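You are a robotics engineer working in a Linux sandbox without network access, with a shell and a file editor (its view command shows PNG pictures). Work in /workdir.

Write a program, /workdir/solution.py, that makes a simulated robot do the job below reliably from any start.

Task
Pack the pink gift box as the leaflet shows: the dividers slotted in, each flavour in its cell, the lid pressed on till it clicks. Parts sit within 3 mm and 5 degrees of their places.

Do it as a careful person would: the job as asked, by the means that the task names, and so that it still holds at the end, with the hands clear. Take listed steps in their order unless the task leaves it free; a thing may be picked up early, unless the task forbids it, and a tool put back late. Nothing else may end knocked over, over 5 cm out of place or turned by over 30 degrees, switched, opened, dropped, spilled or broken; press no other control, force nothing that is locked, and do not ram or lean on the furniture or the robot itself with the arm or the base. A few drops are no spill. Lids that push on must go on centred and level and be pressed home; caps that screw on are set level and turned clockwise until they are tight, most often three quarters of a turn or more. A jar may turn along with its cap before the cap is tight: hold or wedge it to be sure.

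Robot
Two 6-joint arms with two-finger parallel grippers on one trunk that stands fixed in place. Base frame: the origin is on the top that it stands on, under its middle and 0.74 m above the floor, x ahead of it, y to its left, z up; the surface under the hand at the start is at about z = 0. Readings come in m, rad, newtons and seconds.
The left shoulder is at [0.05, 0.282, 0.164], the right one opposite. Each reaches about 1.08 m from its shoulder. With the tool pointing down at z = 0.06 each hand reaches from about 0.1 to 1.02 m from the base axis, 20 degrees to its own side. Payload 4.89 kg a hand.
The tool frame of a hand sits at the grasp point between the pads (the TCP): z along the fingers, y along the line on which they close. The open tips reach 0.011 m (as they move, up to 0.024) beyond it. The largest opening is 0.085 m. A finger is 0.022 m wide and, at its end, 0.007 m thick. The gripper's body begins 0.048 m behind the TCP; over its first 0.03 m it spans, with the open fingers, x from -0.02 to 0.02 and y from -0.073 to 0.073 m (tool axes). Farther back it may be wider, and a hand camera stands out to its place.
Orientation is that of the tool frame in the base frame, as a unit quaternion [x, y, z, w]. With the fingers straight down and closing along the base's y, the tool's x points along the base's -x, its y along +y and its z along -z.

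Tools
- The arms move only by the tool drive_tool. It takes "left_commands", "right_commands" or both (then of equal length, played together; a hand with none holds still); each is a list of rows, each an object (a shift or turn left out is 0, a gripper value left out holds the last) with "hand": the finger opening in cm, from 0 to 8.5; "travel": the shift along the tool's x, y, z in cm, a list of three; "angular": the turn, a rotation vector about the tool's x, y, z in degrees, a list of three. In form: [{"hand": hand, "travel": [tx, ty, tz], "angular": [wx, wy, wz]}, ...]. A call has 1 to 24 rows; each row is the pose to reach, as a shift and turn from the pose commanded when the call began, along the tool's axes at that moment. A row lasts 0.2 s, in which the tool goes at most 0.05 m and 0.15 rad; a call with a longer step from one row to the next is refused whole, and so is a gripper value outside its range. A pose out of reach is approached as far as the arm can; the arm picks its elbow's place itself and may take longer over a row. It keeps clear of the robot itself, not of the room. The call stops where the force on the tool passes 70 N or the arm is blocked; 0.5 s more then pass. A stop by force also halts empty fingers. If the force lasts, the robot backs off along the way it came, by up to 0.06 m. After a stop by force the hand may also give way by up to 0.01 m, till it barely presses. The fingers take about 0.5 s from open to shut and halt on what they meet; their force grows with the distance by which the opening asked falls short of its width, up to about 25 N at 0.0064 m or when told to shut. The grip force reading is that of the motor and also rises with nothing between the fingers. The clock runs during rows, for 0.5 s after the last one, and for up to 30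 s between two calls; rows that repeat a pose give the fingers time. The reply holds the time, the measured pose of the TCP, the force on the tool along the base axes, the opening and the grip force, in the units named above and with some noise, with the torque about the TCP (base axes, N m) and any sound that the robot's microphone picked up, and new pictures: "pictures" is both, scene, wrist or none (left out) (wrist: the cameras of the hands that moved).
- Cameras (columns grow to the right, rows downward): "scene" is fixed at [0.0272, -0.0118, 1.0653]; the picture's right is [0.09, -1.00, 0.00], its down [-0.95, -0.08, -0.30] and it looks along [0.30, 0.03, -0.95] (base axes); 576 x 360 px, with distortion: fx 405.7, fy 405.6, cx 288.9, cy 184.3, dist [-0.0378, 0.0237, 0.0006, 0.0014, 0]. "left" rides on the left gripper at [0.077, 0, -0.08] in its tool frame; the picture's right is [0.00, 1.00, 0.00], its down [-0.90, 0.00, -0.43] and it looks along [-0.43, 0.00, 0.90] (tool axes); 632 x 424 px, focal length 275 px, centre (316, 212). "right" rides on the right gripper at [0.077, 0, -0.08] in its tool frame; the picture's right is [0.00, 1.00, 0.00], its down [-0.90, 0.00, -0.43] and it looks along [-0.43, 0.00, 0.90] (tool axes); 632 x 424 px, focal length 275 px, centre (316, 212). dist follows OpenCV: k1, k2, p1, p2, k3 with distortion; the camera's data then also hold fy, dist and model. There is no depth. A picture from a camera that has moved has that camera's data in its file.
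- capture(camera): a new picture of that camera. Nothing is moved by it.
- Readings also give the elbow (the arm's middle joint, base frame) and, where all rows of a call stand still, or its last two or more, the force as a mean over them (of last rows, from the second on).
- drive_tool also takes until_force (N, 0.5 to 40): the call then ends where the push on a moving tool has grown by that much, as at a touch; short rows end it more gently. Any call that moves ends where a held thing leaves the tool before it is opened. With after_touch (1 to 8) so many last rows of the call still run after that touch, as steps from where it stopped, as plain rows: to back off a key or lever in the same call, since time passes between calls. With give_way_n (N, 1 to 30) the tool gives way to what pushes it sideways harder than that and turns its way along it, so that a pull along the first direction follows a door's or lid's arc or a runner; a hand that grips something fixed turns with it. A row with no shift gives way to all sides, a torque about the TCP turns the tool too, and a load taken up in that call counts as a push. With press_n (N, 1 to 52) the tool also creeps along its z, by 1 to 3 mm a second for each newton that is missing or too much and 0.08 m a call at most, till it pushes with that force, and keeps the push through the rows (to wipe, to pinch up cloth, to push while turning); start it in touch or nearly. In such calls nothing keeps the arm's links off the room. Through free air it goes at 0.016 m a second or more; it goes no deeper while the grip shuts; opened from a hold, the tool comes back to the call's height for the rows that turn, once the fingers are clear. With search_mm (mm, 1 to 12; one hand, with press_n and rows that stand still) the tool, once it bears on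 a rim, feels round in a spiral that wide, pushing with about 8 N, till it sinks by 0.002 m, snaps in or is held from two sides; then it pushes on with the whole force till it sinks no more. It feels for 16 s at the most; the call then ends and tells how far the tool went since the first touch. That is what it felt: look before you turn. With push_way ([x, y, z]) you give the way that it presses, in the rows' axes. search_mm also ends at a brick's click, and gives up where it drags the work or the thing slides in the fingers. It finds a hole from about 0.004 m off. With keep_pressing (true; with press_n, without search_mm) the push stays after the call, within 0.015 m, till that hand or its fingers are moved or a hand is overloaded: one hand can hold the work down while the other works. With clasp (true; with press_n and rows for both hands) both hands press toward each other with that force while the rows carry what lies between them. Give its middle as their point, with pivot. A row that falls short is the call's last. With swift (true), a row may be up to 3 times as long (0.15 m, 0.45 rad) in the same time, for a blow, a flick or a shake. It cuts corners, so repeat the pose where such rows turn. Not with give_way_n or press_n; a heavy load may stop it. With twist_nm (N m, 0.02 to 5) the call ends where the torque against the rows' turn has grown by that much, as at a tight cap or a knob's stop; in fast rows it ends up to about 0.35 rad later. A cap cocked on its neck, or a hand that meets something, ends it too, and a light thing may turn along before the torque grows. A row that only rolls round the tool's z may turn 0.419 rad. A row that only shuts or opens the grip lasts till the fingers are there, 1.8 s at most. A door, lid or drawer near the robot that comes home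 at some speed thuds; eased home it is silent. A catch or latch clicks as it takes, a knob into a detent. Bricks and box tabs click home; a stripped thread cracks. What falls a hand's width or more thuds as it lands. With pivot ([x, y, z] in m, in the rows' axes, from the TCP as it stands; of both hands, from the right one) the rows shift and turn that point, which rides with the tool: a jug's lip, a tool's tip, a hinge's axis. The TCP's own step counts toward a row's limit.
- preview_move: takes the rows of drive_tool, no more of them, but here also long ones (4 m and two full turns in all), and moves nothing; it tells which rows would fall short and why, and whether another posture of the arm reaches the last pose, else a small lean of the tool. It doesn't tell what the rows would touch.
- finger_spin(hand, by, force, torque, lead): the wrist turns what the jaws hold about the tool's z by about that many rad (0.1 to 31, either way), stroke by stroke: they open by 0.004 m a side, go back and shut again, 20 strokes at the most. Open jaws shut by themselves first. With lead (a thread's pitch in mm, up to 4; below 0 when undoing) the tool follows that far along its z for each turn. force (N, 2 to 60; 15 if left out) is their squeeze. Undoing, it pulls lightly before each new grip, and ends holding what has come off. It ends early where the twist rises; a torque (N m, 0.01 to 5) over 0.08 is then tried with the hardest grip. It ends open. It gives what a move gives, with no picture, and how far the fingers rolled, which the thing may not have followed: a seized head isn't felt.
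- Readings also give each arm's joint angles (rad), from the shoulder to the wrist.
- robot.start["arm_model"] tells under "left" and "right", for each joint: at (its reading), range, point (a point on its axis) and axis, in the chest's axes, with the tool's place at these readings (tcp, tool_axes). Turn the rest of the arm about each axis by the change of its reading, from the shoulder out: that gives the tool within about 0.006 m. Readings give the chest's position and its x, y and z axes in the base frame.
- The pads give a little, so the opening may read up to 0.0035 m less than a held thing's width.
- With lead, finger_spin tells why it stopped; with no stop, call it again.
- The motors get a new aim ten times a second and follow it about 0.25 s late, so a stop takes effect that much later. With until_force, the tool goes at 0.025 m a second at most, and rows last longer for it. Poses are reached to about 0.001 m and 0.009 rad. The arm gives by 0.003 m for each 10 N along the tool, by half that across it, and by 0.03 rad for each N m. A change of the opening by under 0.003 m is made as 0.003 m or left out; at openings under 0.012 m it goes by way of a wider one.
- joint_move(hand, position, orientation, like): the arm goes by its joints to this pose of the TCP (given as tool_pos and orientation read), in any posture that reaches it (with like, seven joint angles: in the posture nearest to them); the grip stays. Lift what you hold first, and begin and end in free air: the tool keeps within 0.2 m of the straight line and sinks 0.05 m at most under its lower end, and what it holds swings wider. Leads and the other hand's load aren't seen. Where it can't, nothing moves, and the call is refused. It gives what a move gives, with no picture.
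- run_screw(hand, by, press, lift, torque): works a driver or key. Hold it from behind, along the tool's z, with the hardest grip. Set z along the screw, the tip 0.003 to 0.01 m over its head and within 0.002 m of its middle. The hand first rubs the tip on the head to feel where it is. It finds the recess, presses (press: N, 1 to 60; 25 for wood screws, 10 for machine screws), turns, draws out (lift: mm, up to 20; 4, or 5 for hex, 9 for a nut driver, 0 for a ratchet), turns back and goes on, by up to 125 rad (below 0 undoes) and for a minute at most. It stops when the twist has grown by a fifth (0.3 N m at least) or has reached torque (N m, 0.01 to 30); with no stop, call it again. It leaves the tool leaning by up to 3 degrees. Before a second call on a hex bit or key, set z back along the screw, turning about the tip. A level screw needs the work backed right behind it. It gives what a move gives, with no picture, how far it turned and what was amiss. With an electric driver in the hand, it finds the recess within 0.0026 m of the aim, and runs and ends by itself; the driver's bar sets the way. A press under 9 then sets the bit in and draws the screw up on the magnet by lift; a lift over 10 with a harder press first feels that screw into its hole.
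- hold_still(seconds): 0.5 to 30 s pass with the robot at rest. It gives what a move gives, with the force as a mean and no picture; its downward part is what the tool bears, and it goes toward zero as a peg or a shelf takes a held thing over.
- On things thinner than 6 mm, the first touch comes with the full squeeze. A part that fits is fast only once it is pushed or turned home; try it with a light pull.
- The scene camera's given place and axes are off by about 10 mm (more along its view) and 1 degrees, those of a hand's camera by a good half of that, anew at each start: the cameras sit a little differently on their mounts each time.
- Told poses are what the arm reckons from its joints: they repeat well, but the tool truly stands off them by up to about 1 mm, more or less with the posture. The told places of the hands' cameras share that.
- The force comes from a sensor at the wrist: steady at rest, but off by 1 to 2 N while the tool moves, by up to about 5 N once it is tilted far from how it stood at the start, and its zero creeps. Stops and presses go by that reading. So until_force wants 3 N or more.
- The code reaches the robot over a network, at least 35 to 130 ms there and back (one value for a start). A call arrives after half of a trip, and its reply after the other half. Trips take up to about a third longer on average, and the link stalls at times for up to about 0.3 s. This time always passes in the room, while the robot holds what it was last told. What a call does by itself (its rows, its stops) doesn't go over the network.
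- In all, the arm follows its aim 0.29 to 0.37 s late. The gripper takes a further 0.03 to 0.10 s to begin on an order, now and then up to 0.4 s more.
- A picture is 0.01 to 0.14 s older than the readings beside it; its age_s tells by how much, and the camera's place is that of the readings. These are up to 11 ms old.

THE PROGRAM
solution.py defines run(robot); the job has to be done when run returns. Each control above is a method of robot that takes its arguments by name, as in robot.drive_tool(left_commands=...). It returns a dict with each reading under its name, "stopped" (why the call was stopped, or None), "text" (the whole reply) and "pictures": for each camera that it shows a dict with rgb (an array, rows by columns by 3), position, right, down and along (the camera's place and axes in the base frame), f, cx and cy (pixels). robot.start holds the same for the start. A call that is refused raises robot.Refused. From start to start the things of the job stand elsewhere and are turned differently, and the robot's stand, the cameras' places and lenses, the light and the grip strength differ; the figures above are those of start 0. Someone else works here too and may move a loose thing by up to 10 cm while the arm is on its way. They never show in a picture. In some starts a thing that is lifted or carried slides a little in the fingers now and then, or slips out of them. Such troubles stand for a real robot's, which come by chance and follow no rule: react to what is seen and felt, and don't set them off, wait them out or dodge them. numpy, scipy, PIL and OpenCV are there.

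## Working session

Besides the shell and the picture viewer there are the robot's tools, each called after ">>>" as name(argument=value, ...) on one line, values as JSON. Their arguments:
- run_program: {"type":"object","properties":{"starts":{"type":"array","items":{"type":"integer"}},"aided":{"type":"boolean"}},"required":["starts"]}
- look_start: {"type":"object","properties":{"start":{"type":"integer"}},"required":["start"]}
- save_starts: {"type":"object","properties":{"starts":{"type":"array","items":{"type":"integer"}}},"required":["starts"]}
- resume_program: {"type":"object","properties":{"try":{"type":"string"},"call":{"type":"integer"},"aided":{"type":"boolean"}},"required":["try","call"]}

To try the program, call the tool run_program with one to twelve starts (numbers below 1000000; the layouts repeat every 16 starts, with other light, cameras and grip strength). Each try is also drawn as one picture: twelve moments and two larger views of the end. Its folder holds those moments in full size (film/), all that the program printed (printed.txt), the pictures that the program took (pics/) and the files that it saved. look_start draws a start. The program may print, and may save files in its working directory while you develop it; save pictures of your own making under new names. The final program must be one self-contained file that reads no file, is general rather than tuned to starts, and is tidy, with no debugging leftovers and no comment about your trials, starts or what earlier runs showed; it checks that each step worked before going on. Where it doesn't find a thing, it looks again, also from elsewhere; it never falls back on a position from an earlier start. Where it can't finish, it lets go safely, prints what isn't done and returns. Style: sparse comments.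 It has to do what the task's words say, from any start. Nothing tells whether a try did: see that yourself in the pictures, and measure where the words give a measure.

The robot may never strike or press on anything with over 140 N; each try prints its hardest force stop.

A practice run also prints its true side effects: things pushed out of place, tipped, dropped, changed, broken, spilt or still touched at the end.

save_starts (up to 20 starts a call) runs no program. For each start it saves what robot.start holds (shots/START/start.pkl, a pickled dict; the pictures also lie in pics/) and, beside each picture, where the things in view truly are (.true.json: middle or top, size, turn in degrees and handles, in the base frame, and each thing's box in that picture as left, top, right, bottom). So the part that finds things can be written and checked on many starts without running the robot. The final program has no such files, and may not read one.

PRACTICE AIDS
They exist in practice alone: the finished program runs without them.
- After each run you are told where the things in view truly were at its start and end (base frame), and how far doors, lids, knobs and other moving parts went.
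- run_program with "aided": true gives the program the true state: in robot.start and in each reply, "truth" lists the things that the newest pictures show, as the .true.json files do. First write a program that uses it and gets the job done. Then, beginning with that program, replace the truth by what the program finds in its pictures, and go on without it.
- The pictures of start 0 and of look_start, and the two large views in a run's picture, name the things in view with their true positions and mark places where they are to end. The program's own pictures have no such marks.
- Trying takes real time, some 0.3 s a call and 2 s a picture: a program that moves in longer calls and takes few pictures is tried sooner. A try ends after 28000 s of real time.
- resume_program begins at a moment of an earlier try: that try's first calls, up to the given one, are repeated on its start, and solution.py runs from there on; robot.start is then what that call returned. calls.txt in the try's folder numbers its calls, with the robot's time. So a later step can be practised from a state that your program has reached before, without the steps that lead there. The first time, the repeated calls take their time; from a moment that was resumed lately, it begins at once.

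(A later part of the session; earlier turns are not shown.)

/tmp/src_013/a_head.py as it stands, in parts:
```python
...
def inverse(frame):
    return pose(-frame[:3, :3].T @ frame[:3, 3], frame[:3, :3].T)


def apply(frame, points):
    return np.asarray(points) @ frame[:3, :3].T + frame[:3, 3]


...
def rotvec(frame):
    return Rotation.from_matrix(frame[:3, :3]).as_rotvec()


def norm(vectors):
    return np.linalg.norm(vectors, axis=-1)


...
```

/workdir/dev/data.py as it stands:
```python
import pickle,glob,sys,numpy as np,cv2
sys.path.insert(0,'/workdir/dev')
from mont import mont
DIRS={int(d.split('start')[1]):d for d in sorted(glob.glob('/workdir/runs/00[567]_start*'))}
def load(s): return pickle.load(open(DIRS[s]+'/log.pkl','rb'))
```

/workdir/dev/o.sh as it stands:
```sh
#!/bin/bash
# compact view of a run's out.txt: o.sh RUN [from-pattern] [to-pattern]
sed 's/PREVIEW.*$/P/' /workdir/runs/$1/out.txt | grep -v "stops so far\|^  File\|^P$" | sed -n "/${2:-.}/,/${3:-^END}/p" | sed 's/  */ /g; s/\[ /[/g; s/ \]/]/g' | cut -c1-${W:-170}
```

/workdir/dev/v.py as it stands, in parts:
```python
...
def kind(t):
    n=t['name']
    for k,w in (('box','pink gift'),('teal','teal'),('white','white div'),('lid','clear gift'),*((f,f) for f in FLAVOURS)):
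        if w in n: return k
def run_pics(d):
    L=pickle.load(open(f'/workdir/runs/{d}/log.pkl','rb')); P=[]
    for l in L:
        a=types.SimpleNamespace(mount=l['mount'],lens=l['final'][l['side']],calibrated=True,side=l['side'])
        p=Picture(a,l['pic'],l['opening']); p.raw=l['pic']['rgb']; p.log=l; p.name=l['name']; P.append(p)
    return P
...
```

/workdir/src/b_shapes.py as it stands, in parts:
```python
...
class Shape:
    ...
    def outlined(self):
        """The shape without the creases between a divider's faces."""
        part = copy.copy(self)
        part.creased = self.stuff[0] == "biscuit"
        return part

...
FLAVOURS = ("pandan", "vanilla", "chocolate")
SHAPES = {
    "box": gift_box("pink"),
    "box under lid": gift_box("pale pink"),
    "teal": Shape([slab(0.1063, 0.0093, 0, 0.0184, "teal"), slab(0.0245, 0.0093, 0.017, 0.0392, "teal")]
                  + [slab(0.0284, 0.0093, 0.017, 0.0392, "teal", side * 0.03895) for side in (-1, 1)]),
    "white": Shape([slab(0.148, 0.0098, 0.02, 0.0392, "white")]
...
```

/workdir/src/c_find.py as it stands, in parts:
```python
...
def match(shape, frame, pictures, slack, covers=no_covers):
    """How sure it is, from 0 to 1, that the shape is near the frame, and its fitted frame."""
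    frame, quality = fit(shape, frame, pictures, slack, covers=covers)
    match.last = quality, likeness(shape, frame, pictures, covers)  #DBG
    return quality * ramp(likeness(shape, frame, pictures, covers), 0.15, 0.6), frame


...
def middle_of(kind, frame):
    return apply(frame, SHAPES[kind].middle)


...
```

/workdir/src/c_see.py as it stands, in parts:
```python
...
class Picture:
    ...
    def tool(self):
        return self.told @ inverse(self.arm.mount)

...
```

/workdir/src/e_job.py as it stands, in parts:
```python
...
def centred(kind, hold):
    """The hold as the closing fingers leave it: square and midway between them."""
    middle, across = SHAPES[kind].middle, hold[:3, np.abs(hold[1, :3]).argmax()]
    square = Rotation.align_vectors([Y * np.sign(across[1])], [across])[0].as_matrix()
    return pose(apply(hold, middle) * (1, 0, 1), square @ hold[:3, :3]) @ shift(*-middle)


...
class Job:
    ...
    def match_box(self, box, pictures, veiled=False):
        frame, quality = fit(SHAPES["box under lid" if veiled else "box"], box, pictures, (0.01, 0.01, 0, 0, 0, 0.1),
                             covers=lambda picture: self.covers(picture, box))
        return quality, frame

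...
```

>>> run_program(starts=[10,13,8,3], aided=true)

```text
start 10: the program ran to its end; ended at 820 s after 585 calls; force stops 0; side effects: none; picture: runs/015_start10/film.png
truly, at the start (base frame, m): pink gift box middle [0.119, 0.159, 0.023], turned 109.0 degrees; short teal divider middle [0.107, -0.051, 0.02], turned -142.0 degrees; long white divider middle [0.303, 0.15, 0.02], turned 157.0 degrees; long white divider middle [0.434, 0.147, 0.02], turned -117.0 degrees; pandan filled cracker middle [0.411, 0.424, 0.039], turned -96.0 degrees; vanilla filled cracker middle [0.469, 0.418, 0.039], turned -96.0 degrees; chocolate filled cracker middle [0.354, 0.431, 0.039], turned -96.0 degrees; pandan filled cracker middle [0.401, 0.329, 0.039], turned -96.0 degrees; vanilla filled cracker middle [0.458, 0.323, 0.039], turned -96.0 degrees; chocolate filled cracker middle [0.343, 0.335, 0.039], turned -96.0 degrees; clear gift box lid middle [0.426, -0.045, 0.032], turned 93.0 degrees; gift box leaflet middle [0.614, 0.174, 0.133], turned -90.0 degrees; cracker rack middle [0.406, 0.377, 0.012], turned -96.0 degrees; divider rack middle [0.275, -0.045, 0.01], turned -90.0 degrees; drink middle [0.395, -0.265, 0.02], turned -90.0 degrees
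truly, at the end (base frame, m): pink gift box middle [0.119, 0.158, 0.023], turned 109.0 degrees; short teal divider middle [0.119, 0.159, 0.024], turned -161.0 degrees; long white divider middle [0.102, 0.152, 0.024], turned 109.0 degrees; long white divider middle [0.137, 0.164, 0.024], turned -71.0 degrees; pandan filled cracker middle [0.071, 0.183, 0.035], turned 109.0 degrees; vanilla filled cracker middle [0.097, 0.11, 0.035], turned 109.0 degrees; chocolate filled cracker middle [0.106, 0.196, 0.035], turned 109.0 degrees; pandan filled cracker middle [0.132, 0.121, 0.035], turned -70.0 degrees; vanilla filled cracker middle [0.141, 0.206, 0.035], turned -71.0 degrees; chocolate filled cracker middle [0.167, 0.132, 0.035], turned -71.0 degrees; clear gift box lid middle [0.119, 0.158, 0.066], turned -71.0 degrees; snack box right lid wing middle [0.379, -0.665, 0.146], turned to 0.0 degrees (shut 90.0, open 0.0); snack box lid middle [0.379, -0.54, 0.143], turned to 0.0 degrees (shut 90.0, open 0.0); layer cake middle [0.4, -0.755, 0.012], turned -87.0 degrees; leaf parcel middle [0.33, -0.745, 0.013], turned -95.0 degrees; snack box right outer wall middle [0.305, -0.646, 0.036], turned to 89.6 degrees (shut 90.0, open 0.0)
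truly, parts that move: snack box left lid wing turns from 90 (shut) to 0 (open) degrees: 0 at the start, 0 to 0 on the way, 0 at the end; snack box tuck flap turns from 90 (shut) to 0 (open) degrees: 0 at the start, 0 to 0 on the way, 0 at the end; snack box lid turns from 90 (shut) to 0 (open) degrees: 0 at the start, 0 to 0 on the way, 0 at the end; snack box left wall top turns from 90 (shut) to 0 (open) degrees: 90 at the start, 90 to 90 on the way, 90 at the end; snack box left outer wall turns from 90 (shut) to 0 (open) degrees: 89.6 at the start, 89.6 to 89.6 on the way, 89.6 at the end; snack box right inner wall turns from 90 (shut) to 0 (open) degrees: 90 at the start, 90 to 90 on the way, 90 at the end; snack box right lid wing turns from 90 (shut) to 0 (open) degrees: 0 at the start, 0 to 0 on the way, 0 at the end; snack box right outer wall turns from 90 (shut) to 0 (open) degrees: 89.6 at the start, 89.6 to 89.6 on the way, 89.6 at the end
[107/580] [108/583] box 0.76 [ 1.33 -0.89] 0.1
seated lid 0.94 [-0.36 -0.27  0.03] [-0.05 -0.08 -0.12]
END cpu 40 real 1071

start 13: the program ran to its end; ended at 655 s after 450 calls; force stops 0; side effects: none; picture: runs/015_start13/film.png
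truly, at the start (base frame, m): pink gift box middle [0.136, -0.061, 0.023], turned -95.0 degrees; short teal divider middle [0.157, -0.269, 0.025], turned 25.0 degrees; long white divider middle [0.369, -0.135, 0.02], turned 156.0 degrees; long white divider middle [0.386, -0.021, 0.02], turned -130.0 degrees; pandan filled cracker middle [0.268, 0.208, 0.039], turned -97.0 degrees; vanilla filled cracker middle [0.326, 0.201, 0.039], turned -97.0 degrees; chocolate filled cracker middle [0.211, 0.215, 0.039], turned -97.0 degrees; pandan filled cracker middle [0.257, 0.113, 0.039], turned -97.0 degrees; vanilla filled cracker middle [0.314, 0.106, 0.039], turned -97.0 degrees; chocolate filled cracker middle [0.199, 0.12, 0.039], turned -97.0 degrees; clear gift box lid middle [0.425, -0.277, 0.032], turned -98.0 degrees; gift box leaflet middle [0.615, -0.103, 0.133], turned -89.0 degrees; drink middle [0.395, -0.515, 0.02], turned -90.0 degrees; divider rack middle [0.251, -0.292, 0.01], turned -75.0 degrees
truly, at the end (base frame, m): pink gift box middle [0.136, -0.063, 0.023], turned -94.0 degrees; short teal divider middle [0.136, -0.063, 0.024], turned -4.0 degrees; long white divider middle [0.118, -0.062, 0.024], turned 85.0 degrees; long white divider middle [0.155, -0.064, 0.024], turned -94.0 degrees; pandan filled cracker middle [0.132, -0.102, 0.035], turned -95.0 degrees; vanilla filled cracker middle [0.176, -0.028, 0.035], turned -95.0 degrees; chocolate filled cracker middle [0.139, -0.026, 0.035], turned -95.0 degrees; pandan filled cracker middle [0.101, -0.022, 0.035], turned -94.0 degrees; vanilla filled cracker middle [0.095, -0.1, 0.035], turned -94.0 degrees; chocolate filled cracker middle [0.17, -0.105, 0.035], turned -95.0 degrees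; clear gift box lid middle [0.136, -0.063, 0.066], turned -95.0 degrees; snack box tuck flap middle [0.379, -0.79, 0.248], turned to 0.0 degrees (shut 90.0, open 0.0); snack box lid middle [0.379, -0.79, 0.143], turned to 0.0 degrees (shut 90.0, open 0.0); snack box left lid wing middle [0.379, -0.665, 0.146], turned to 0.0 degrees (shut 90.0, open 0.0); snack box right lid wing middle [0.379, -0.915, 0.146], turned to 0.0 degrees (shut 90.0, open 0.0); snack box left wall top middle [0.305, -0.686, 0.071], turned to 90.0 degrees (shut 90.0, open 0.0)
truly, parts that move: snack box right wall top turns from 90 (shut) to 0 (open) degrees: 90 at the start, 90 to 90 on the way, 90 at the end; snack box left lid wing turns from 90 (shut) to 0 (open) degrees: 0 at the start, 0 to 0 on the way, 0 at the end; snack box right inner wall turns from 90 (shut) to 0 (open) degrees: 90 at the start, 90 to 90 on the way, 90 at the end; snack box front wall turns from 90 (shut) to 0 (open) degrees: 90 at the start, 90 to 90 on the way, 90 at the end; snack box tuck flap turns from 90 (shut) to 0 (open) degrees: 0 at the start, 0 to 0 on the way, 0 at the end; snack box lid turns from 90 (shut) to 0 (open) degrees: 0 at the start, 0 to 0 on the way, 0 at the end; snack box right lid wing turns from 90 (shut) to 0 (open) degrees: 0 at the start, 0 to 0 on the way, 0 at the end; snack box left wall top turns from 90 (shut) to 0 (open) degrees: 90 at the start, 90 to 90 on the way, 90 at the end
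[74/441] [75/444] box 0.7 [ 0.28 -0.9 ] 0.13
seated lid 0.96 [0.33 0.01 0.6 ] [ 0.23 -0.55 -0.48]
END cpu 28 real 826

start 8: the program ran to its end; ended at 845 s after 588 calls; force stops 0; side effects: none; picture: runs/015_start8/film.png
truly, at the start (base frame, m): pink gift box middle [0.416, 0.01, 0.023], turned -8.0 degrees; short teal divider middle [0.191, 0.035, 0.02], turned -65.0 degrees; long white divider middle [0.28, -0.03, 0.02], turned -78.0 degrees; pandan filled cracker middle [0.236, 0.276, 0.039], turned -67.0 degrees; vanilla filled cracker middle [0.29, 0.299, 0.039], turned -67.0 degrees; chocolate filled cracker middle [0.183, 0.254, 0.039], turned -67.0 degrees; pandan filled cracker middle [0.274, 0.188, 0.039], turned -67.0 degrees; vanilla filled cracker middle [0.327, 0.211, 0.039], turned -67.0 degrees; chocolate filled cracker middle [0.22, 0.165, 0.039], turned -67.0 degrees; clear gift box lid middle [0.43, -0.27, 0.032], turned -83.0 degrees; gift box leaflet middle [0.624, -0.02, 0.133], turned -90.0 degrees
truly, at the end (base frame, m): pink gift box middle [0.419, 0.014, 0.023], turned -8.0 degrees; short teal divider middle [0.418, 0.014, 0.024], turned -98.0 degrees; long white divider middle [0.421, 0.032, 0.024], turned -8.0 degrees; long white divider middle [0.416, -0.004, 0.024], turned -8.0 degrees; pandan filled cracker middle [0.374, -0.018, 0.035], turned 172.0 degrees; vanilla filled cracker middle [0.385, 0.056, 0.035], turned 172.0 degrees; chocolate filled cracker middle [0.379, 0.019, 0.035], turned 173.0 degrees; pandan filled cracker middle [0.456, 0.009, 0.035], turned 172.0 degrees; vanilla filled cracker middle [0.45, -0.027, 0.035], turned 173.0 degrees; chocolate filled cracker middle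 [0.459, 0.046, 0.035], turned 173.0 degrees; clear gift box lid middle [0.419, 0.014, 0.066], turned 173.0 degrees; snack box tuck flap middle [0.379, -0.74, 0.248], turned to 0.0 degrees (shut 90.0, open 0.0); snack box lid middle [0.379, -0.74, 0.143], turned to 0.0 degrees (shut 90.0, open 0.0); snack box right lid wing middle [0.379, -0.865, 0.146], turned to 0.0 degrees (shut 90.0, open 0.0); snack box left lid wing middle [0.379, -0.615, 0.146], turned to 0.0 degrees (shut 90.0, open 0.0); snack box back wall middle [0.379, -0.74, 0.036], turned to 90.0 degrees (shut 90.0, open 0.0)
truly, parts that move: snack box tuck flap turns from 90 (shut) to 0 (open) degrees: 0 at the start, 0 to 0 on the way, 0 at the end; snack box lid turns from 90 (shut) to 0 (open) degrees: 0 at the start, 0 to 0 on the way, 0 at the end; snack box right lid wing turns from 90 (shut) to 0 (open) degrees: 0 at the start, 0 to 0 on the way, 0 at the end; snack box left lid wing turns from 90 (shut) to 0 (open) degrees: 0 at the start, 0 to 0 on the way, 0 at the end; snack box back wall turns from 90 (shut) to 0 (open) degrees: 90 at the start, 90 to 90 on the way, 90 at the end; snack box right wall top turns from 90 (shut) to 0 (open) degrees: 90 at the start, 90 to 90 on the way, 90 at the end
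[87/583] [88/586] box 0.76 [-0.17 -0.28] 0.05
seated lid 0.96 [ 1.48 -0.21 -1.2 ] [-0.24  0.56  0.07]
END cpu 34 real 1107

start 3: the program ran to its end; ended at 678 s after 471 calls; force stops 0; side effects: none; picture: runs/015_start3/film.png
truly, at the start (base frame, m): pink gift box middle [0.282, 0.068, 0.023], turned 5.0 degrees; short teal divider middle [0.364, -0.072, 0.02], turned 151.0 degrees; long white divider middle [0.095, 0.086, 0.02], turned -75.0 degrees; long white divider middle [0.043, -0.18, 0.02], turned -58.0 degrees; pandan filled cracker middle [0.295, 0.31, 0.039], turned -94.0 degrees; vanilla filled cracker middle [0.353, 0.306, 0.039], turned -94.0 degrees; chocolate filled cracker middle [0.237, 0.315, 0.039], turned -94.0 degrees; pandan filled cracker middle [0.288, 0.215, 0.039], turned -94.0 degrees; vanilla filled cracker middle [0.346, 0.211, 0.039], turned -94.0 degrees; chocolate filled cracker middle [0.23, 0.219, 0.039], turned -94.0 degrees; clear gift box lid middle [0.452, -0.279, 0.032], turned -169.0 degrees; gift box leaflet middle [0.574, 0.03, 0.133], turned -90.0 degrees; cracker rack middle [0.291, 0.263, 0.012], turned -94.0 degrees
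truly, at the end (base frame, m): pink gift box middle [0.28, 0.068, 0.023], turned 5.0 degrees; short teal divider middle [0.28, 0.068, 0.024], turned 95.0 degrees; long white divider middle [0.279, 0.086, 0.024], turned 5.0 degrees; long white divider middle [0.282, 0.05, 0.024], turned 5.0 degrees; pandan filled cracker middle [0.315, 0.107, 0.035], turned -175.0 degrees; vanilla filled cracker middle [0.321, 0.034, 0.035], turned -175.0 degrees; chocolate filled cracker middle [0.243, 0.028, 0.035], turned -175.0 degrees; pandan filled cracker middle [0.241, 0.066, 0.035], turned -175.0 degrees; vanilla filled cracker middle [0.238, 0.102, 0.035], turned -175.0 degrees; chocolate filled cracker middle [0.317, 0.071, 0.035], turned -175.0 degrees; clear gift box lid middle [0.28, 0.068, 0.066], turned -175.0 degrees; snack box tuck flap middle [0.329, -0.69, 0.248], turned to 0.0 degrees (shut 90.0, open 0.0); snack box right lid wing middle [0.329, -0.815, 0.146], turned to 0.0 degrees (shut 90.0, open 0.0); snack box lid middle [0.329, -0.69, 0.143], turned to 0.0 degrees (shut 90.0, open 0.0); snack box back wall middle [0.329, -0.69, 0.036], turned to 90.0 degrees (shut 90.0, open 0.0)
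truly, parts that move: snack box tuck flap turns from 90 (shut) to 0 (open) degrees: 0 at the start, 0 to 0 on the way, 0 at the end; snack box right lid wing turns from 90 (shut) to 0 (open) degrees: 0 at the start, 0 to 0 on the way, 0 at the end; snack box lid turns from 90 (shut) to 0 (open) degrees: 0 at the start, 0 to 0 on the way, 0 at the end; snack box left lid wing turns from 90 (shut) to 0 (open) degrees: 0 at the start, 0 to 0 on the way, 0 at the end; snack box back wall turns from 90 (shut) to 0 (open) degrees: 90 at the start, 90 to 90 on the way, 90 at the end
[74/462] [75/465] box 0.71 [4.09 0.62] -0.1
seated lid 0.97 [ 3.31 -0.04 -0.27] [ 0.2   0.63 -0.23]
END cpu 28 real 859
```

```bash
cd /workdir; python dev/res.py 015; ls runs/015_start13 runs/015_start13/film; python -c "
import cv2
a=cv2.imread('runs/015_start13/film.png'); print(a.shape)"
```

```text
015_start10 |teal R taps1 |whit R |whit R <29/138 ODD 145 drive_tool [('heard', 'thud')]> <29/138 STOP stopped in row 4 (right hand): the held thing left the tool; the > <29/138 white: it slipped out of the fingers> R |pand R P2 |pand L |vani L |vani L |choc L |choc L |lid L box0.72 <80/441 sought box 0.49339583723698277 [0.12 0.16]> <83/450 sought box 0.3831513452793059 [0.12 0.16]> <87/462 sought box 0.5787484926902491 [0.12 0.16]> <91/475 sought box 0.45755266854290666 [0.12 0.16]> <91/475 lid: the box was not found> L box0.74 <97/527 sought box 0.5139472089319808 [0.12 0.16]> <100/542 sought box 0.08602999607810508 [0.82 0.26]> <104/554 sought box 0.6221138214830284 [0.12 0.16]> snap@27.44 box0.76 P6 <108/583 END cpu 40 real 1071>
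015_start13 |teal Lf taps7 |whit Lf |whit Lf |pand Lf |pand Lf |vani Lf |vani Lf taps1 |choc Lf |choc Lf |lid Lf snap@31.14 box0.7 <75/444 END cpu 28 real 826>
015_start3 |teal R taps7 |whit R taps4 |whit R taps9 |pand R taps1 |pand Rf |vani Rf |vani Rf |choc Rf |choc Rf |lid Rf snap@22.98 box0.71 <75/465 END cpu 28 real 859>
015_start8 |teal R taps3 |whit R |whit R <29/142 STOP stopped in row 3 (right hand): the held thing left the tool; the > <29/142 white: it slipped out of the fingers> Re taps41 |pand L |pand L |vani L |vani L |choc L |choc L |lid L <81/534 STOP stopped in row 3 (left hand): the held thing left the tool; the c> <81/534 lid: it slipped out of the fingers> L snap@22.1 box0.76 <88/586 END cpu 34 real 1107>
runs/015_start13:
calls.txt
film
film.png
log.pkl
out.txt
pics
printed.txt
solution.py

runs/015_start13/film:
00_0s.png
01_24s.png
02_52s.png
03_98s.png
04_129s.png
05_163s.png
06_211s.png
07_264s.png
08_326s.png
09_451s.png
10_555s.png
11_655s.png
(1000, 1280, 3)
```

View /workdir/runs/015_start13/film.png

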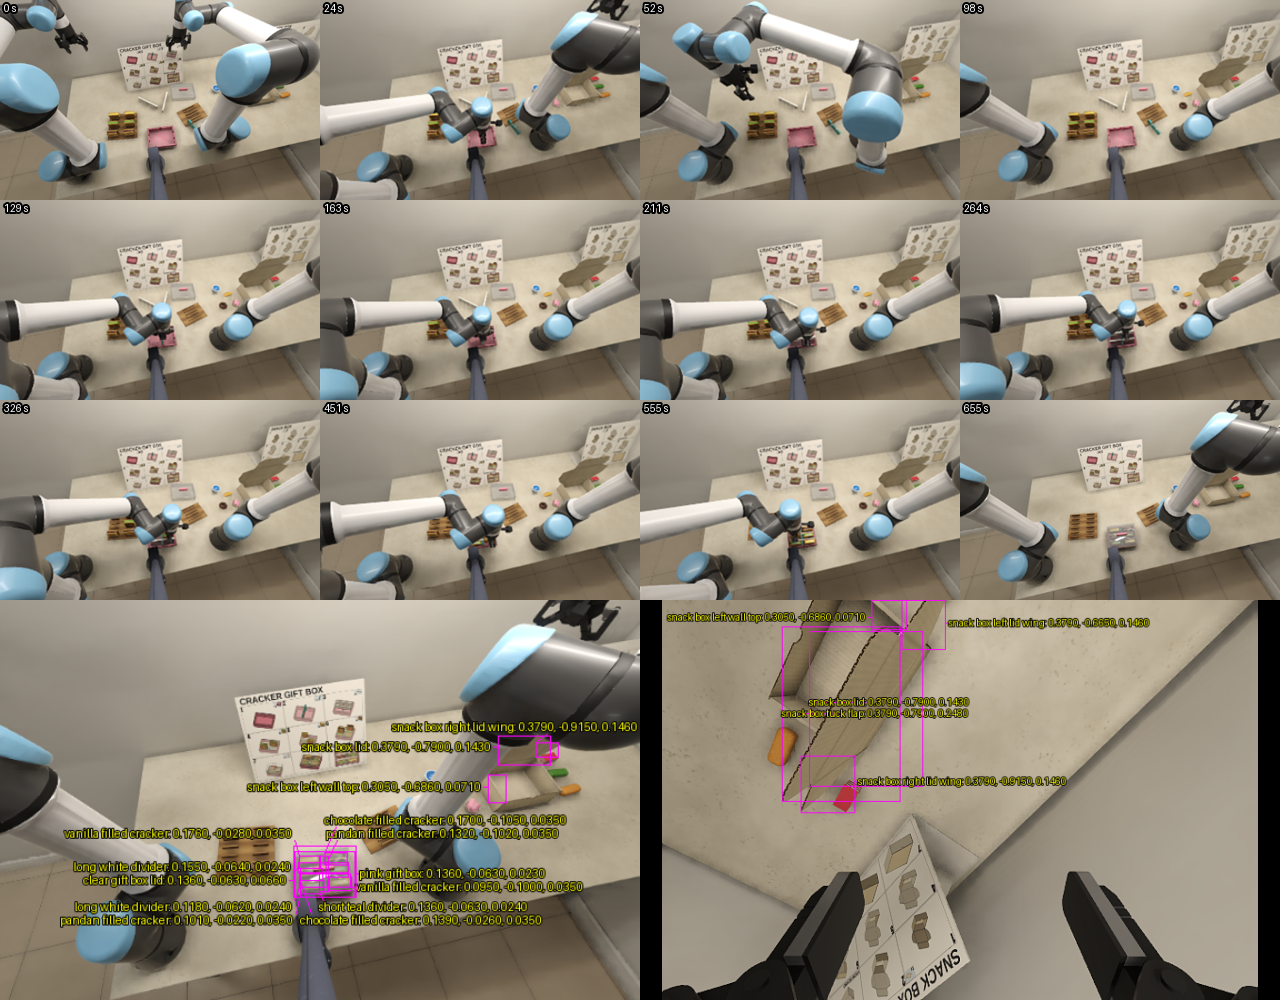

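```bash
cd /workdir; f(){ dev/o.sh $1 "$2" "$3" | grep -v '^noted\|^plan\|^gripped' | awk '/ in /{n++; if(n>'$4'){last=$0; next}} !/ in /{if(n>'$4')print "  ..",n,last; n=0} {print}' | cut -c1-100; }; f 015_start3 '== teal' '== pandan' 10; f 015_start13 '== teal' '== white' 9; f 015_start8 'white: it sl' '== pandan' 5
```

```text
== teal
[16/62] [17/65] close 0.96 [-0.63 0.49 1.16] [0.39 0.54 -0.02] [364.1 -73.26 1.26]
[18/74] held 0.99 [-0.45 -0.26 0.38] [0. 0.25 -0.07]
box 1.0 [-0.22 -0.29] 0.05
[19/76] held 0.98 [-0.25 -0.07 0.55] [0. 0.32 -0.1]
box 1.0 [0.08 0.17] -0.07
 in 38.0 [0.17 0.46 41.85] [0.14 -0.13 -0.4] [0.4 -0.8 1.4] False
 in 36.8 [0.08 0.33 42.05] [-0.35 -0.11 0.01] [0.2 -0.7 1.] False
 in 37.1 [-0.08 -0.48 41.95] [0.23 0.27 0.01] [0. -0.5 0.9] False
 in 36.9 [0.89 -0.6 42.55] [0.14 -0.13 0.01] [-0.2 -0.6 0.5] False
 in 37.5 [-0.86 -0.1 40.45] [-0.35 -0.11 0.01] [-0.2 -0.4 0.4] False
 in 36.8 [0.82 0.75 42.75] [0.23 0.27 0.09] [0.2 -0.3 0.3] False
 in 37.7 [1.51 -0.35 42.65] [0.14 -0.13 0.17] [-0.2 -0.3 0.6] False
 in 1.6 [-1.91 0.66 2.95] [0.24 0.44 0.17] [-0.2 -0.5 0.8] False
[20/103] [21/106] box 0.99 [-0.23 -0.54] 0.19
seated teal 0.93 [-0.29 -0.52 1.21] [0.02 0.45 0.05]
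== white
[22/112] [23/115] close 0.93 [0.76 0.79 -0.01] [0.28 0.74 -0.23] [95.7 85.72 0.48]
[24/124] held 0.83 [-0.47 -0.05 0.63] [0. 0.15 0.23]
box 1.0 [-0.18 0.23] 0.07
[25/126] held 0.98 [0.05 -0.06 -1.1] [-0. 0.52 -0.08]
box 1.0 [0.03 0.06] -0.11
 in 37.4 [0.19 -0.02 38.74] [-0.23 -0.18 -0.15] [0.3 -0.5 0.6] False
 in 33.7 [0.41 1.3 39.7] [-0.23 -0.07 -0.03] [0.1 -0.8 0.4] False
 in 34.7 [-0.22 -0.33 39.06] [0.24 0.03 -0.03] [0.1 0.1 0.9] False
 in 34.1 [0.79 -0.23 39.7] [-0.23 -0.07 -0.03] [-1. -0.8 1.1] False
 in -1.3 [-1.29 0.14 1.9] [-0.23 -0.07 -0.03] [0. 0. 0.7] False
[26/147] [27/150] box 1.0 [-1.03 -0.58] -0.04
seated white 1.0 [-0.46 -0.05 0.62] [-0.12 -0.16 -0.13]
== white
[28/155] [29/158] close 0.95 [2.01 0.96 -1.74] [-0.02 -1.49 0.76] [42.9 -179.28 0.43]
[30/167] held 0.98 [0.33 -0.45 -0.08] [-0. 0.56 -0.19]
box 0.99 [-0.11 0.19] 0.01
[31/169] held 1.0 [-0.26 0.23 0.45] [-0. 0.44 0.2]
box 1.0 [0.27 -0.12] -0.05
 in 38.0 [0.16 0.03 38.83] [-0.02 -0.21 -0.3] [-0.3 -0.2 0.9] False
 in 33.8 [0.16 0.69 39.24] [-0.12 0.02 -0.18] [-0.5 -1. 0.3] False
 in 34.2 [0.08 -0.4 39.5] [-0.01 0.13 0.16] [-0.1 0.7 0.9] False
 in 34.5 [1.02 -0.91 39.94] [-0.13 0.02 0.28] [-0.2 -0.2 0.3] False
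 in 34.9 [-0.7 0.22 39.15] [0.45 -0. -0.29] [0.5 -0.8 1.] False
 in 34.1 [0.39 0.82 39.1] [-0.12 0.14 -0.07] [-0.3 -0.5 -0.1] False
 in 34.1 [1.85 -1.14 40.27] [-0.14 -0.32 -0.18] [0.3 -0.4 0.5] False
 in 35.3 [-1.31 0.82 37.75] [-0.12 0.25 0.39] [0.2 -0.6 0.1] False
 in 21.8 [-1.69 -1. 22.34] [0.11 0.01 -0.18] [1.85 1.16 1.81] False
 in -0.7 [-0.98 0.18 1.7] [0.11 0.13 -0.07] [0.3 -0.8 1.2] False
[32/199] [33/202] box 1.0 [-1. -0.48] 0.08
seated white 1.0 [-0.66 -0.38 0.27] [-0.1 0.13 -0.09]
== pandan
== teal
[16/65] [17/68] close 0.98 [-1.65 -0.62 -0.] [-0.95 1.18 0.1] [159.29 -267.39 5.83]
[18/77] held 0.92 [-0.8 -0.33 1.35] [-0. 0.29 0.07]
box 1.0 [0.95 0.12] 0.04
[19/79] held 0.92 [-0.11 -0. 0.21] [0. 0.3 -0.01]
box 0.99 [0.31 -0.12] -0.07
 in 38.0 [-0.51 -0.46 40.82] [-0.13 -0.35 0.27] [0. 0.2 -0.1] False
 in 35.8 [-0.08 1.59 41.62] [0.43 0.13 -0.3] [-0.3 0.5 -0.4] False
 in 36.6 [0.39 -0.6 42.03] [-0.03 0.11 0.27] [0.5 -0.4 -0.6] False
 in 37.0 [1.2 -0.83 42.83] [-0.03 0.12 -0.3] [-0.1 0.4 0.7] False
 in 37.8 [-1.05 -0.31 43.22] [-0.12 -0.46 0.27] [-1.1 0.9 -0.6] False
 in 38.2 [0.89 1.47 43.13] [-0.04 0.46 -0.3] [0. 1.1 0.] False
 in 38.1 [0.96 -0.56 42.32] [-0.03 0. 0.27] [0. -0.1 0.4] False
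 in 1.3 [-0.84 0.77 2.82] [0.21 0.01 -0.18] [-0.1 0.3 0.3] False
[20/106] [21/109] box 1.0 [-0.07 -0.58] -0.06
seated teal 1.0 [-0.24 -0.17 0.9] [-0. -0.21 -0.31]
== white
white: it slipped out of the fingers
[30/152] [31/155] [32/158] noted white [(0.98, [0.277, -0.072, 0.005], 'lying'), (0.5, [0.406, -0.19
[33/163] [34/166] close 0.77 [-0.44 0.27 -1.06] [1.33 -0.14 -0.24] [275.57 -72.19 5.17]
[35/172] held 0.86 [1.04 -0.89 -0.1] [0.04 -0.04 0.4]
[36/181] [37/184] handover [0.28 -0.14 0.17] 0.0 0.96 [0.68 -1.78 -1.25] [0.1 0.18 -0.18]
[38/196] held 0.89 [-0.19 -1.41 -3.19] [-0. 0.14 -0.18]
box 1.0 [0.76 -0.9] -0.17
[39/198] held 0.9 [-0.25 0.03 1.1] [-0. 0.14 0.02]
box 0.99 [0.37 -0.12] -0.06
 in 32.0 [0.1 0.31 37.03] [0.03 0.35 0.2] [0.6 0.4 -1.7] False
 in 32.0 [0.02 0.07 37.36] [0.31 -0.32 -0.25] [0.1 0.5 -0.7] False
 in 32.4 [-0.22 -0.75 37.7] [-0.16 -0.13 0.2] [1.2 -0.3 0.2] False
 in 32.7 [0.84 0.59 34.02] [0.14 0.35 -0.14] [0.1 0.7 -0.4] False
 in 23.0 [1.36 0.64 28.5] [-0.16 -0.13 -0.25] [0.7 0. -0.1] False
  .. 27  in 11.0 [1.11 1.28 15.48] [0.29 -0.09 0.09] [0.4 0.7 -0.8] False
[40/263] held 0.9 [0.18 0.02 -1.07] [-0. 0.13 -0.01]
box 1.0 [1.04 1.46] 0.26
[41/265] held 0.91 [-0.24 -0.01 0.89] [-0. 0.2 -0.01]
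box 0.99 [0.22 0.05] 0.02
 in 32.0 [0.07 -0.98 37.39] [-0.51 -0.13 -0.19] [0.5 0. -0.9] False
 in 32.4 [-0.1 1.2 34.59] [0.14 0.38 0.51] [0.1 -0.3 -0.3] False
 in 29.6 [0.26 0.9 35.33] [-0.06 0.02 0.05] [0.7 -0.7 0.4] False
 in 6.3 [-0.02 0.03 9.76] [0.06 -0.09 0.05] [0.1 1. -1.] False
 in 4.8 [0.31 0.51 10.18] [0.16 0.15 -0.42] [0.1 0.1 -1.2] False
  .. 15  in 4.8 [-0.1 0.78 7.56] [0.06 -0.09 0.51] [0.4 -0.6 -1.9] False
[42/305] [43/308] box 0.99 [-0.02 2.04] 0.75
seated white 1.0 [0.23 -0.66 -0.62] [0.1 -0.26 -0.1]
== pandan
```

```bash
cd /workdir/dev; cat > k9.py <<'E'
from v import *
rows=collections.defaultdict(list); D=[]
for d in sorted(glob.glob('/workdir/runs/01[3-9]_start*')+glob.glob('/workdir/runs/02*_start*')):
    try: P=run_pics(d.split('/')[-1])
    except Exception: continue
    first=None
    for i,p in enumerate(P):
        h=p.log['held']
        if p.name!='bring' or not h: first=None; continue
        if first is None: first=p; continue
        if first==0: continue
        a=first; first=0
        k,hold=a.log['held']; hold=centred(k,hold)
        T=[t for t in p.log['truth'] if kind(t)==k]; B=[t for t in p.log['truth'] if kind(t)=='box']
        if not T or not B: continue
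        c=p.tool@hold; tc=np.array(min(T,key=lambda t:norm(t['centre']-middle_of(k,c)))['centre'])
        D.append((d[-11:],k,hold,a,p,tc,np.array(B[0]['centre'])))
def ev(slack,two=True,show=False,shapes=SHAPES):
    rows=collections.defaultdict(list)
    for d,k,hold,a,p,tc,bc in D:
        if k in FLAVOURS: continue
        j=Job.__new__(Job); j.packed=p.log['packed']; j.held=(k,hold)
        box=j.match_box(p.log['box'],[p],k=='lid')[1]
        h=hold
        if slack is not None:
            for q in (a,p)[1-two:]: h=inverse(q.tool)@match(shapes[k].outlined(),q.tool@h,[q],slack)[1]
        f=p.tool@h; m=apply(f,[0,0,0.0315 if k=='lid' else 0.02])
        eb=(box[:3,3]-bc)*[1,1,0]; e=(m-tc)@f[:3,:3]*1000; eb=eb@f[:3,:3]*1000
        rows[k].append([*(e-eb),np.degrees(rotvec(inverse(hold)@h)[1]),eb[0]])
        if show: print(d,k,np.array(rows[k][-1]))
    for k,r in rows.items(): print('  ',k,len(r),'rel xyz,pitch,boxx',np.mean(r,0),'+-',np.std(r,0))
if __name__=='__main__':
    for sl,two in ((None,0),((0.0015,0.001,0.004,0,0.015,0.01),1),((0.0015,0.001,0.004,0,0.003,0.01),1)):
        print(sl,two); ev(sl,two)
E
python k9.py
```

```text
None 0
   teal 7 rel xyz,pitch,boxx [ 0.11  0.03  0.55  0.   -0.21] +- [0.68 0.3  0.54 0.   0.39]
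   white 14 rel xyz,pitch,boxx [ 0.08  0.09  0.58  0.   -0.1 ] +- [0.49 0.52 0.71 0.   0.61]
   lid 5 rel xyz,pitch,boxx [-0.4   0.34 -0.19  0.    0.17] +- [0.27 0.93 0.36 0.   0.53]
(0.0015, 0.001, 0.004, 0, 0.015, 0.01) 1
   teal 7 rel xyz,pitch,boxx [-0.68 -0.12  1.3   0.42 -0.21] +- [0.56 0.41 0.62 0.2  0.39]
   white 14 rel xyz,pitch,boxx [-0.16 -0.15  0.75  0.34 -0.1 ] +- [0.42 0.61 1.03 0.3  0.61]
   lid 5 rel xyz,pitch,boxx [-0.26 -0.13 -0.18  0.01  0.17] +- [0.24 0.64 0.28 0.06 0.53]
(0.0015, 0.001, 0.004, 0, 0.003, 0.01) 1
   teal 7 rel xyz,pitch,boxx [-0.72 -0.11  1.04  0.01 -0.21] +- [0.58 0.42 0.59 0.01 0.39]
   white 14 rel xyz,pitch,boxx [-0.27 -0.13  1.18  0.01 -0.1 ] +- [0.41 0.62 0.98 0.01 0.61]
   lid 5 rel xyz,pitch,boxx [-0.25 -0.13 -0.19  0.    0.17] +- [0.26 0.64 0.29 0.   0.53]
```

```bash
cd /workdir && ls && wc -l src/* && cat build.sh && cat src/a_head.py src/b_shapes.py
```

```text
__pycache__
build.sh
dev
pics
runs
shots
solution.py
src
start0
summ.py
   76 src/a_head.py
   97 src/b_shapes.py
  173 src/c_find.py
  209 src/c_see.py
  251 src/d_arm.py
  698 src/e_job.py
 1504 total
#!/bin/bash
cd /workdir
if [ "$1" = final ]; then cat src/a_head.py src/b_shapes.py src/c_see.py src/c_find.py src/d_arm.py src/e_job.py | grep -v '#DBG$' > solution.py
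else cat src/a_head.py src/b_shapes.py src/c_see.py src/c_find.py src/d_arm.py src/e_job.py dev/wrap.py > solution.py; fi
python -m py_compile solution.py && wc -l solution.py
"""Packs the pink gift box: teal divider, white dividers, crackers by flavour, lid."""
import collections
import copy
import itertools

import cv2
import numpy as np
from scipy import ndimage
from scipy.spatial.transform import Rotation

X, Y, Z = np.eye(3)


class Trouble(Exception):
    """A step could not be done."""


def spin(axis, angle):
    return Rotation.from_rotvec(np.asarray(axis, float) * angle).as_matrix()


def pose(position=(0, 0, 0), axes=np.eye(3)):
    out = np.eye(4)
    out[:3, :3], out[:3, 3] = axes, position
    return out


def shift(x=0.0, y=0.0, z=0.0):
    return pose((x, y, z))


def turn(axis, angle):
    return pose(axes=spin(axis, angle))


def upright(position, yaw):
    return pose(position, spin(Z, yaw))


def pointing_down(position, yaw, lean=0.0):
    return upright(position, yaw) @ turn(Y, np.pi + lean)


def inverse(frame):
    return pose(-frame[:3, :3].T @ frame[:3, 3], frame[:3, :3].T)


def apply(frame, points):
    return np.asarray(points) @ frame[:3, :3].T + frame[:3, 3]


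def yaw_of(frame):
    return np.arctan2(frame[1, 0], frame[0, 0])


def rotvec(frame):
    return Rotation.from_matrix(frame[:3, :3]).as_rotvec()


def norm(vectors):
    return np.linalg.norm(vectors, axis=-1)


def unit(vectors):
    return vectors / np.maximum(norm(vectors), 1e-12)[..., None]


def gap(a, b):
    """Distance and angle between two frames."""
    return norm(a[:3, 3] - b[:3, 3]), norm(rotvec(inverse(a) @ b))


def blend(a, b, share):
    return pose(a[:3, 3] + share * (b[:3, 3] - a[:3, 3]), a[:3, :3] @ spin(rotvec(inverse(a) @ b), share))


# ---------------------------------------------------------------- the parts

def corners(low, high):
    return np.array(list(itertools.product(*zip(low, high))))


def slab(length, width, bottom, top, stuff, x=0.0, y=0.0):
    return (x - length / 2, y - width / 2, bottom), (x + length / 2, y + width / 2, top), stuff


class Shape:
    """A part as a union of blocks; x runs along it and z points up from the middle of its foot."""

    def __init__(self, blocks, spacing=0.003, creased=False):
        self.creased, self.hidden = creased, -1.0
        self.low, self.high = (np.array([item[i] for item in blocks]) for i in (0, 1))
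        names = [item[2] for item in blocks]
        self.stuff = np.array(names + [""])
        self.rank = np.array([len(names) - names.index(name) for name in names] + [0])
        self.size = self.high.max(0) - self.low.min(0)
        self.top = self.high[:, 2].max()
        self.corners = corners(self.low.min(0), self.high.max(0))
        self.middle = self.corners.mean(0)
        points, tangents = [], []
        for low, high, name in zip(self.low, self.high, names):
            for a, b in itertools.combinations(corners(low, high), 2):
                along, length = unit(b - a), norm(b - a)
                if np.count_nonzero(along) == 1 and length > 0.004 and name not in FLAVOURS:
                    count, inset = max(6, round(length / spacing)), min(0.003, 0.35 * length) * along
                    points += list(np.linspace(a + inset, b - inset, count))
                    tangents += [along] * count
        self.points, self.tangents = np.array(points), np.array(tangents)

    def above(self, height):
        """The shape without what a rack or the box hides."""
        part, kept = copy.copy(self), self.points[:, 2] > height
        part.points, part.tangents, part.hidden = self.points[kept], self.tangents[kept], height
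        return part

    def outlined(self):
        """The shape without the creases between a divider's faces."""
        part = copy.copy(self)
        part.creased = self.stuff[0] == "biscuit"
        return part

    def cast(self, eye, rays):
        """The first block that each ray meets (-1 for none), the axis of the face it meets, and how far off."""
        rays = np.where(np.abs(rays) < 1e-9, 1e-9, rays)[:, None]
        first, second = (self.low - eye) / rays, (self.high - eye) / rays
        entry = np.minimum(first, second)
        far = np.where((entry.max(2) < np.maximum(first, second).min(2)) & (entry.max(2) > 0), entry.max(2), np.inf)
        hit, rows = far.argmin(1), np.arange(len(far))
        return np.where(np.isfinite(far.min(1)), hit, -1), entry[rows, hit].argmax(1), far.min(1)


def cracker(flavour):
    biscuits = [slab(0.0595, 0.0048, 0, 0.0605, "biscuit", y=side * 0.00805) for side in (-1, 1)]
    filling = [slab(0.0566 - 2 * a, 0.0113, 0.002 + b, 0.0586 - b, flavour) for a, b in ((0, 0.006), (0.002, 0.002), (0.006, 0))]
    return Shape(biscuits + filling, creased=True)


def gift_box(stuff):
    return Shape([slab(0.156, 0.1151, 0.042, 0.045, stuff), slab(0.1641, 0.1231, 0.0321, 0.0328, stuff),
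                  slab(0.1537, 0.1127, 0, 0.042, stuff)], spacing=0.005)


FLAVOURS = ("pandan", "vanilla", "chocolate")
SHAPES = {
    "box": gift_box("pink"),
    "box under lid": gift_box("pale pink"),
    "teal": Shape([slab(0.1063, 0.0093, 0, 0.0184, "teal"), slab(0.0245, 0.0093, 0.017, 0.0392, "teal")]
                  + [slab(0.0284, 0.0093, 0.017, 0.0392, "teal", side * 0.03895) for side in (-1, 1)]),
    "white": Shape([slab(0.148, 0.0098, 0.02, 0.0392, "white")]
                   + [slab(0.068, 0.0098, 0, 0.022, "white", side * 0.04) for side in (-1, 1)], creased=True),
    "lid": Shape([slab(0.0583, 0.0113, 0.0406, 0.0623, "pink")], spacing=0.002),
    **{flavour: cracker(flavour) for flavour in FLAVOURS}}
BULK = {"box": (0.164, 0.123, 0.046), "teal": (0.108, 0.01, 0.04), "white": (0.149, 0.01, 0.04),
        "lid": (0.163, 0.122, 0.04), **dict.fromkeys(FLAVOURS, (0.061, 0.022, 0.061))}


def symmetries(kind):
    """The turns that leave a part as it is."""
    centre = shift(*SHAPES[kind].middle)
    return [centre @ turn(Y, quarter * np.pi / 2) @ turn(Z, flip) @ inverse(centre)
            for quarter in range(4 if kind in FLAVOURS else 1) for flip in (0, np.pi)]


# The leaflet's steps, each with the part's place in the box's frame.
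FLOOR, RIM, LID_SEAT = 0.004, 0.046, 0.034
FROM_ABOVE = (("vanilla", "chocolate"), ("chocolate", "pandan"), ("pandan", "vanilla"))
STEPS = ([("teal", upright((0, 0, FLOOR), np.pi / 2))]
         + [("white", shift(0, side * 0.0185, FLOOR)) for side in (-1, 1)]
         + [(flavour, shift(0.0765 * (row.index(flavour) - 0.5), 0.037 * (1 - number), FLOOR))
            for flavour in FLAVOURS for number, row in enumerate(FROM_ABOVE) if flavour in row]
         + [("lid", shift(z=LID_SEAT))])
```

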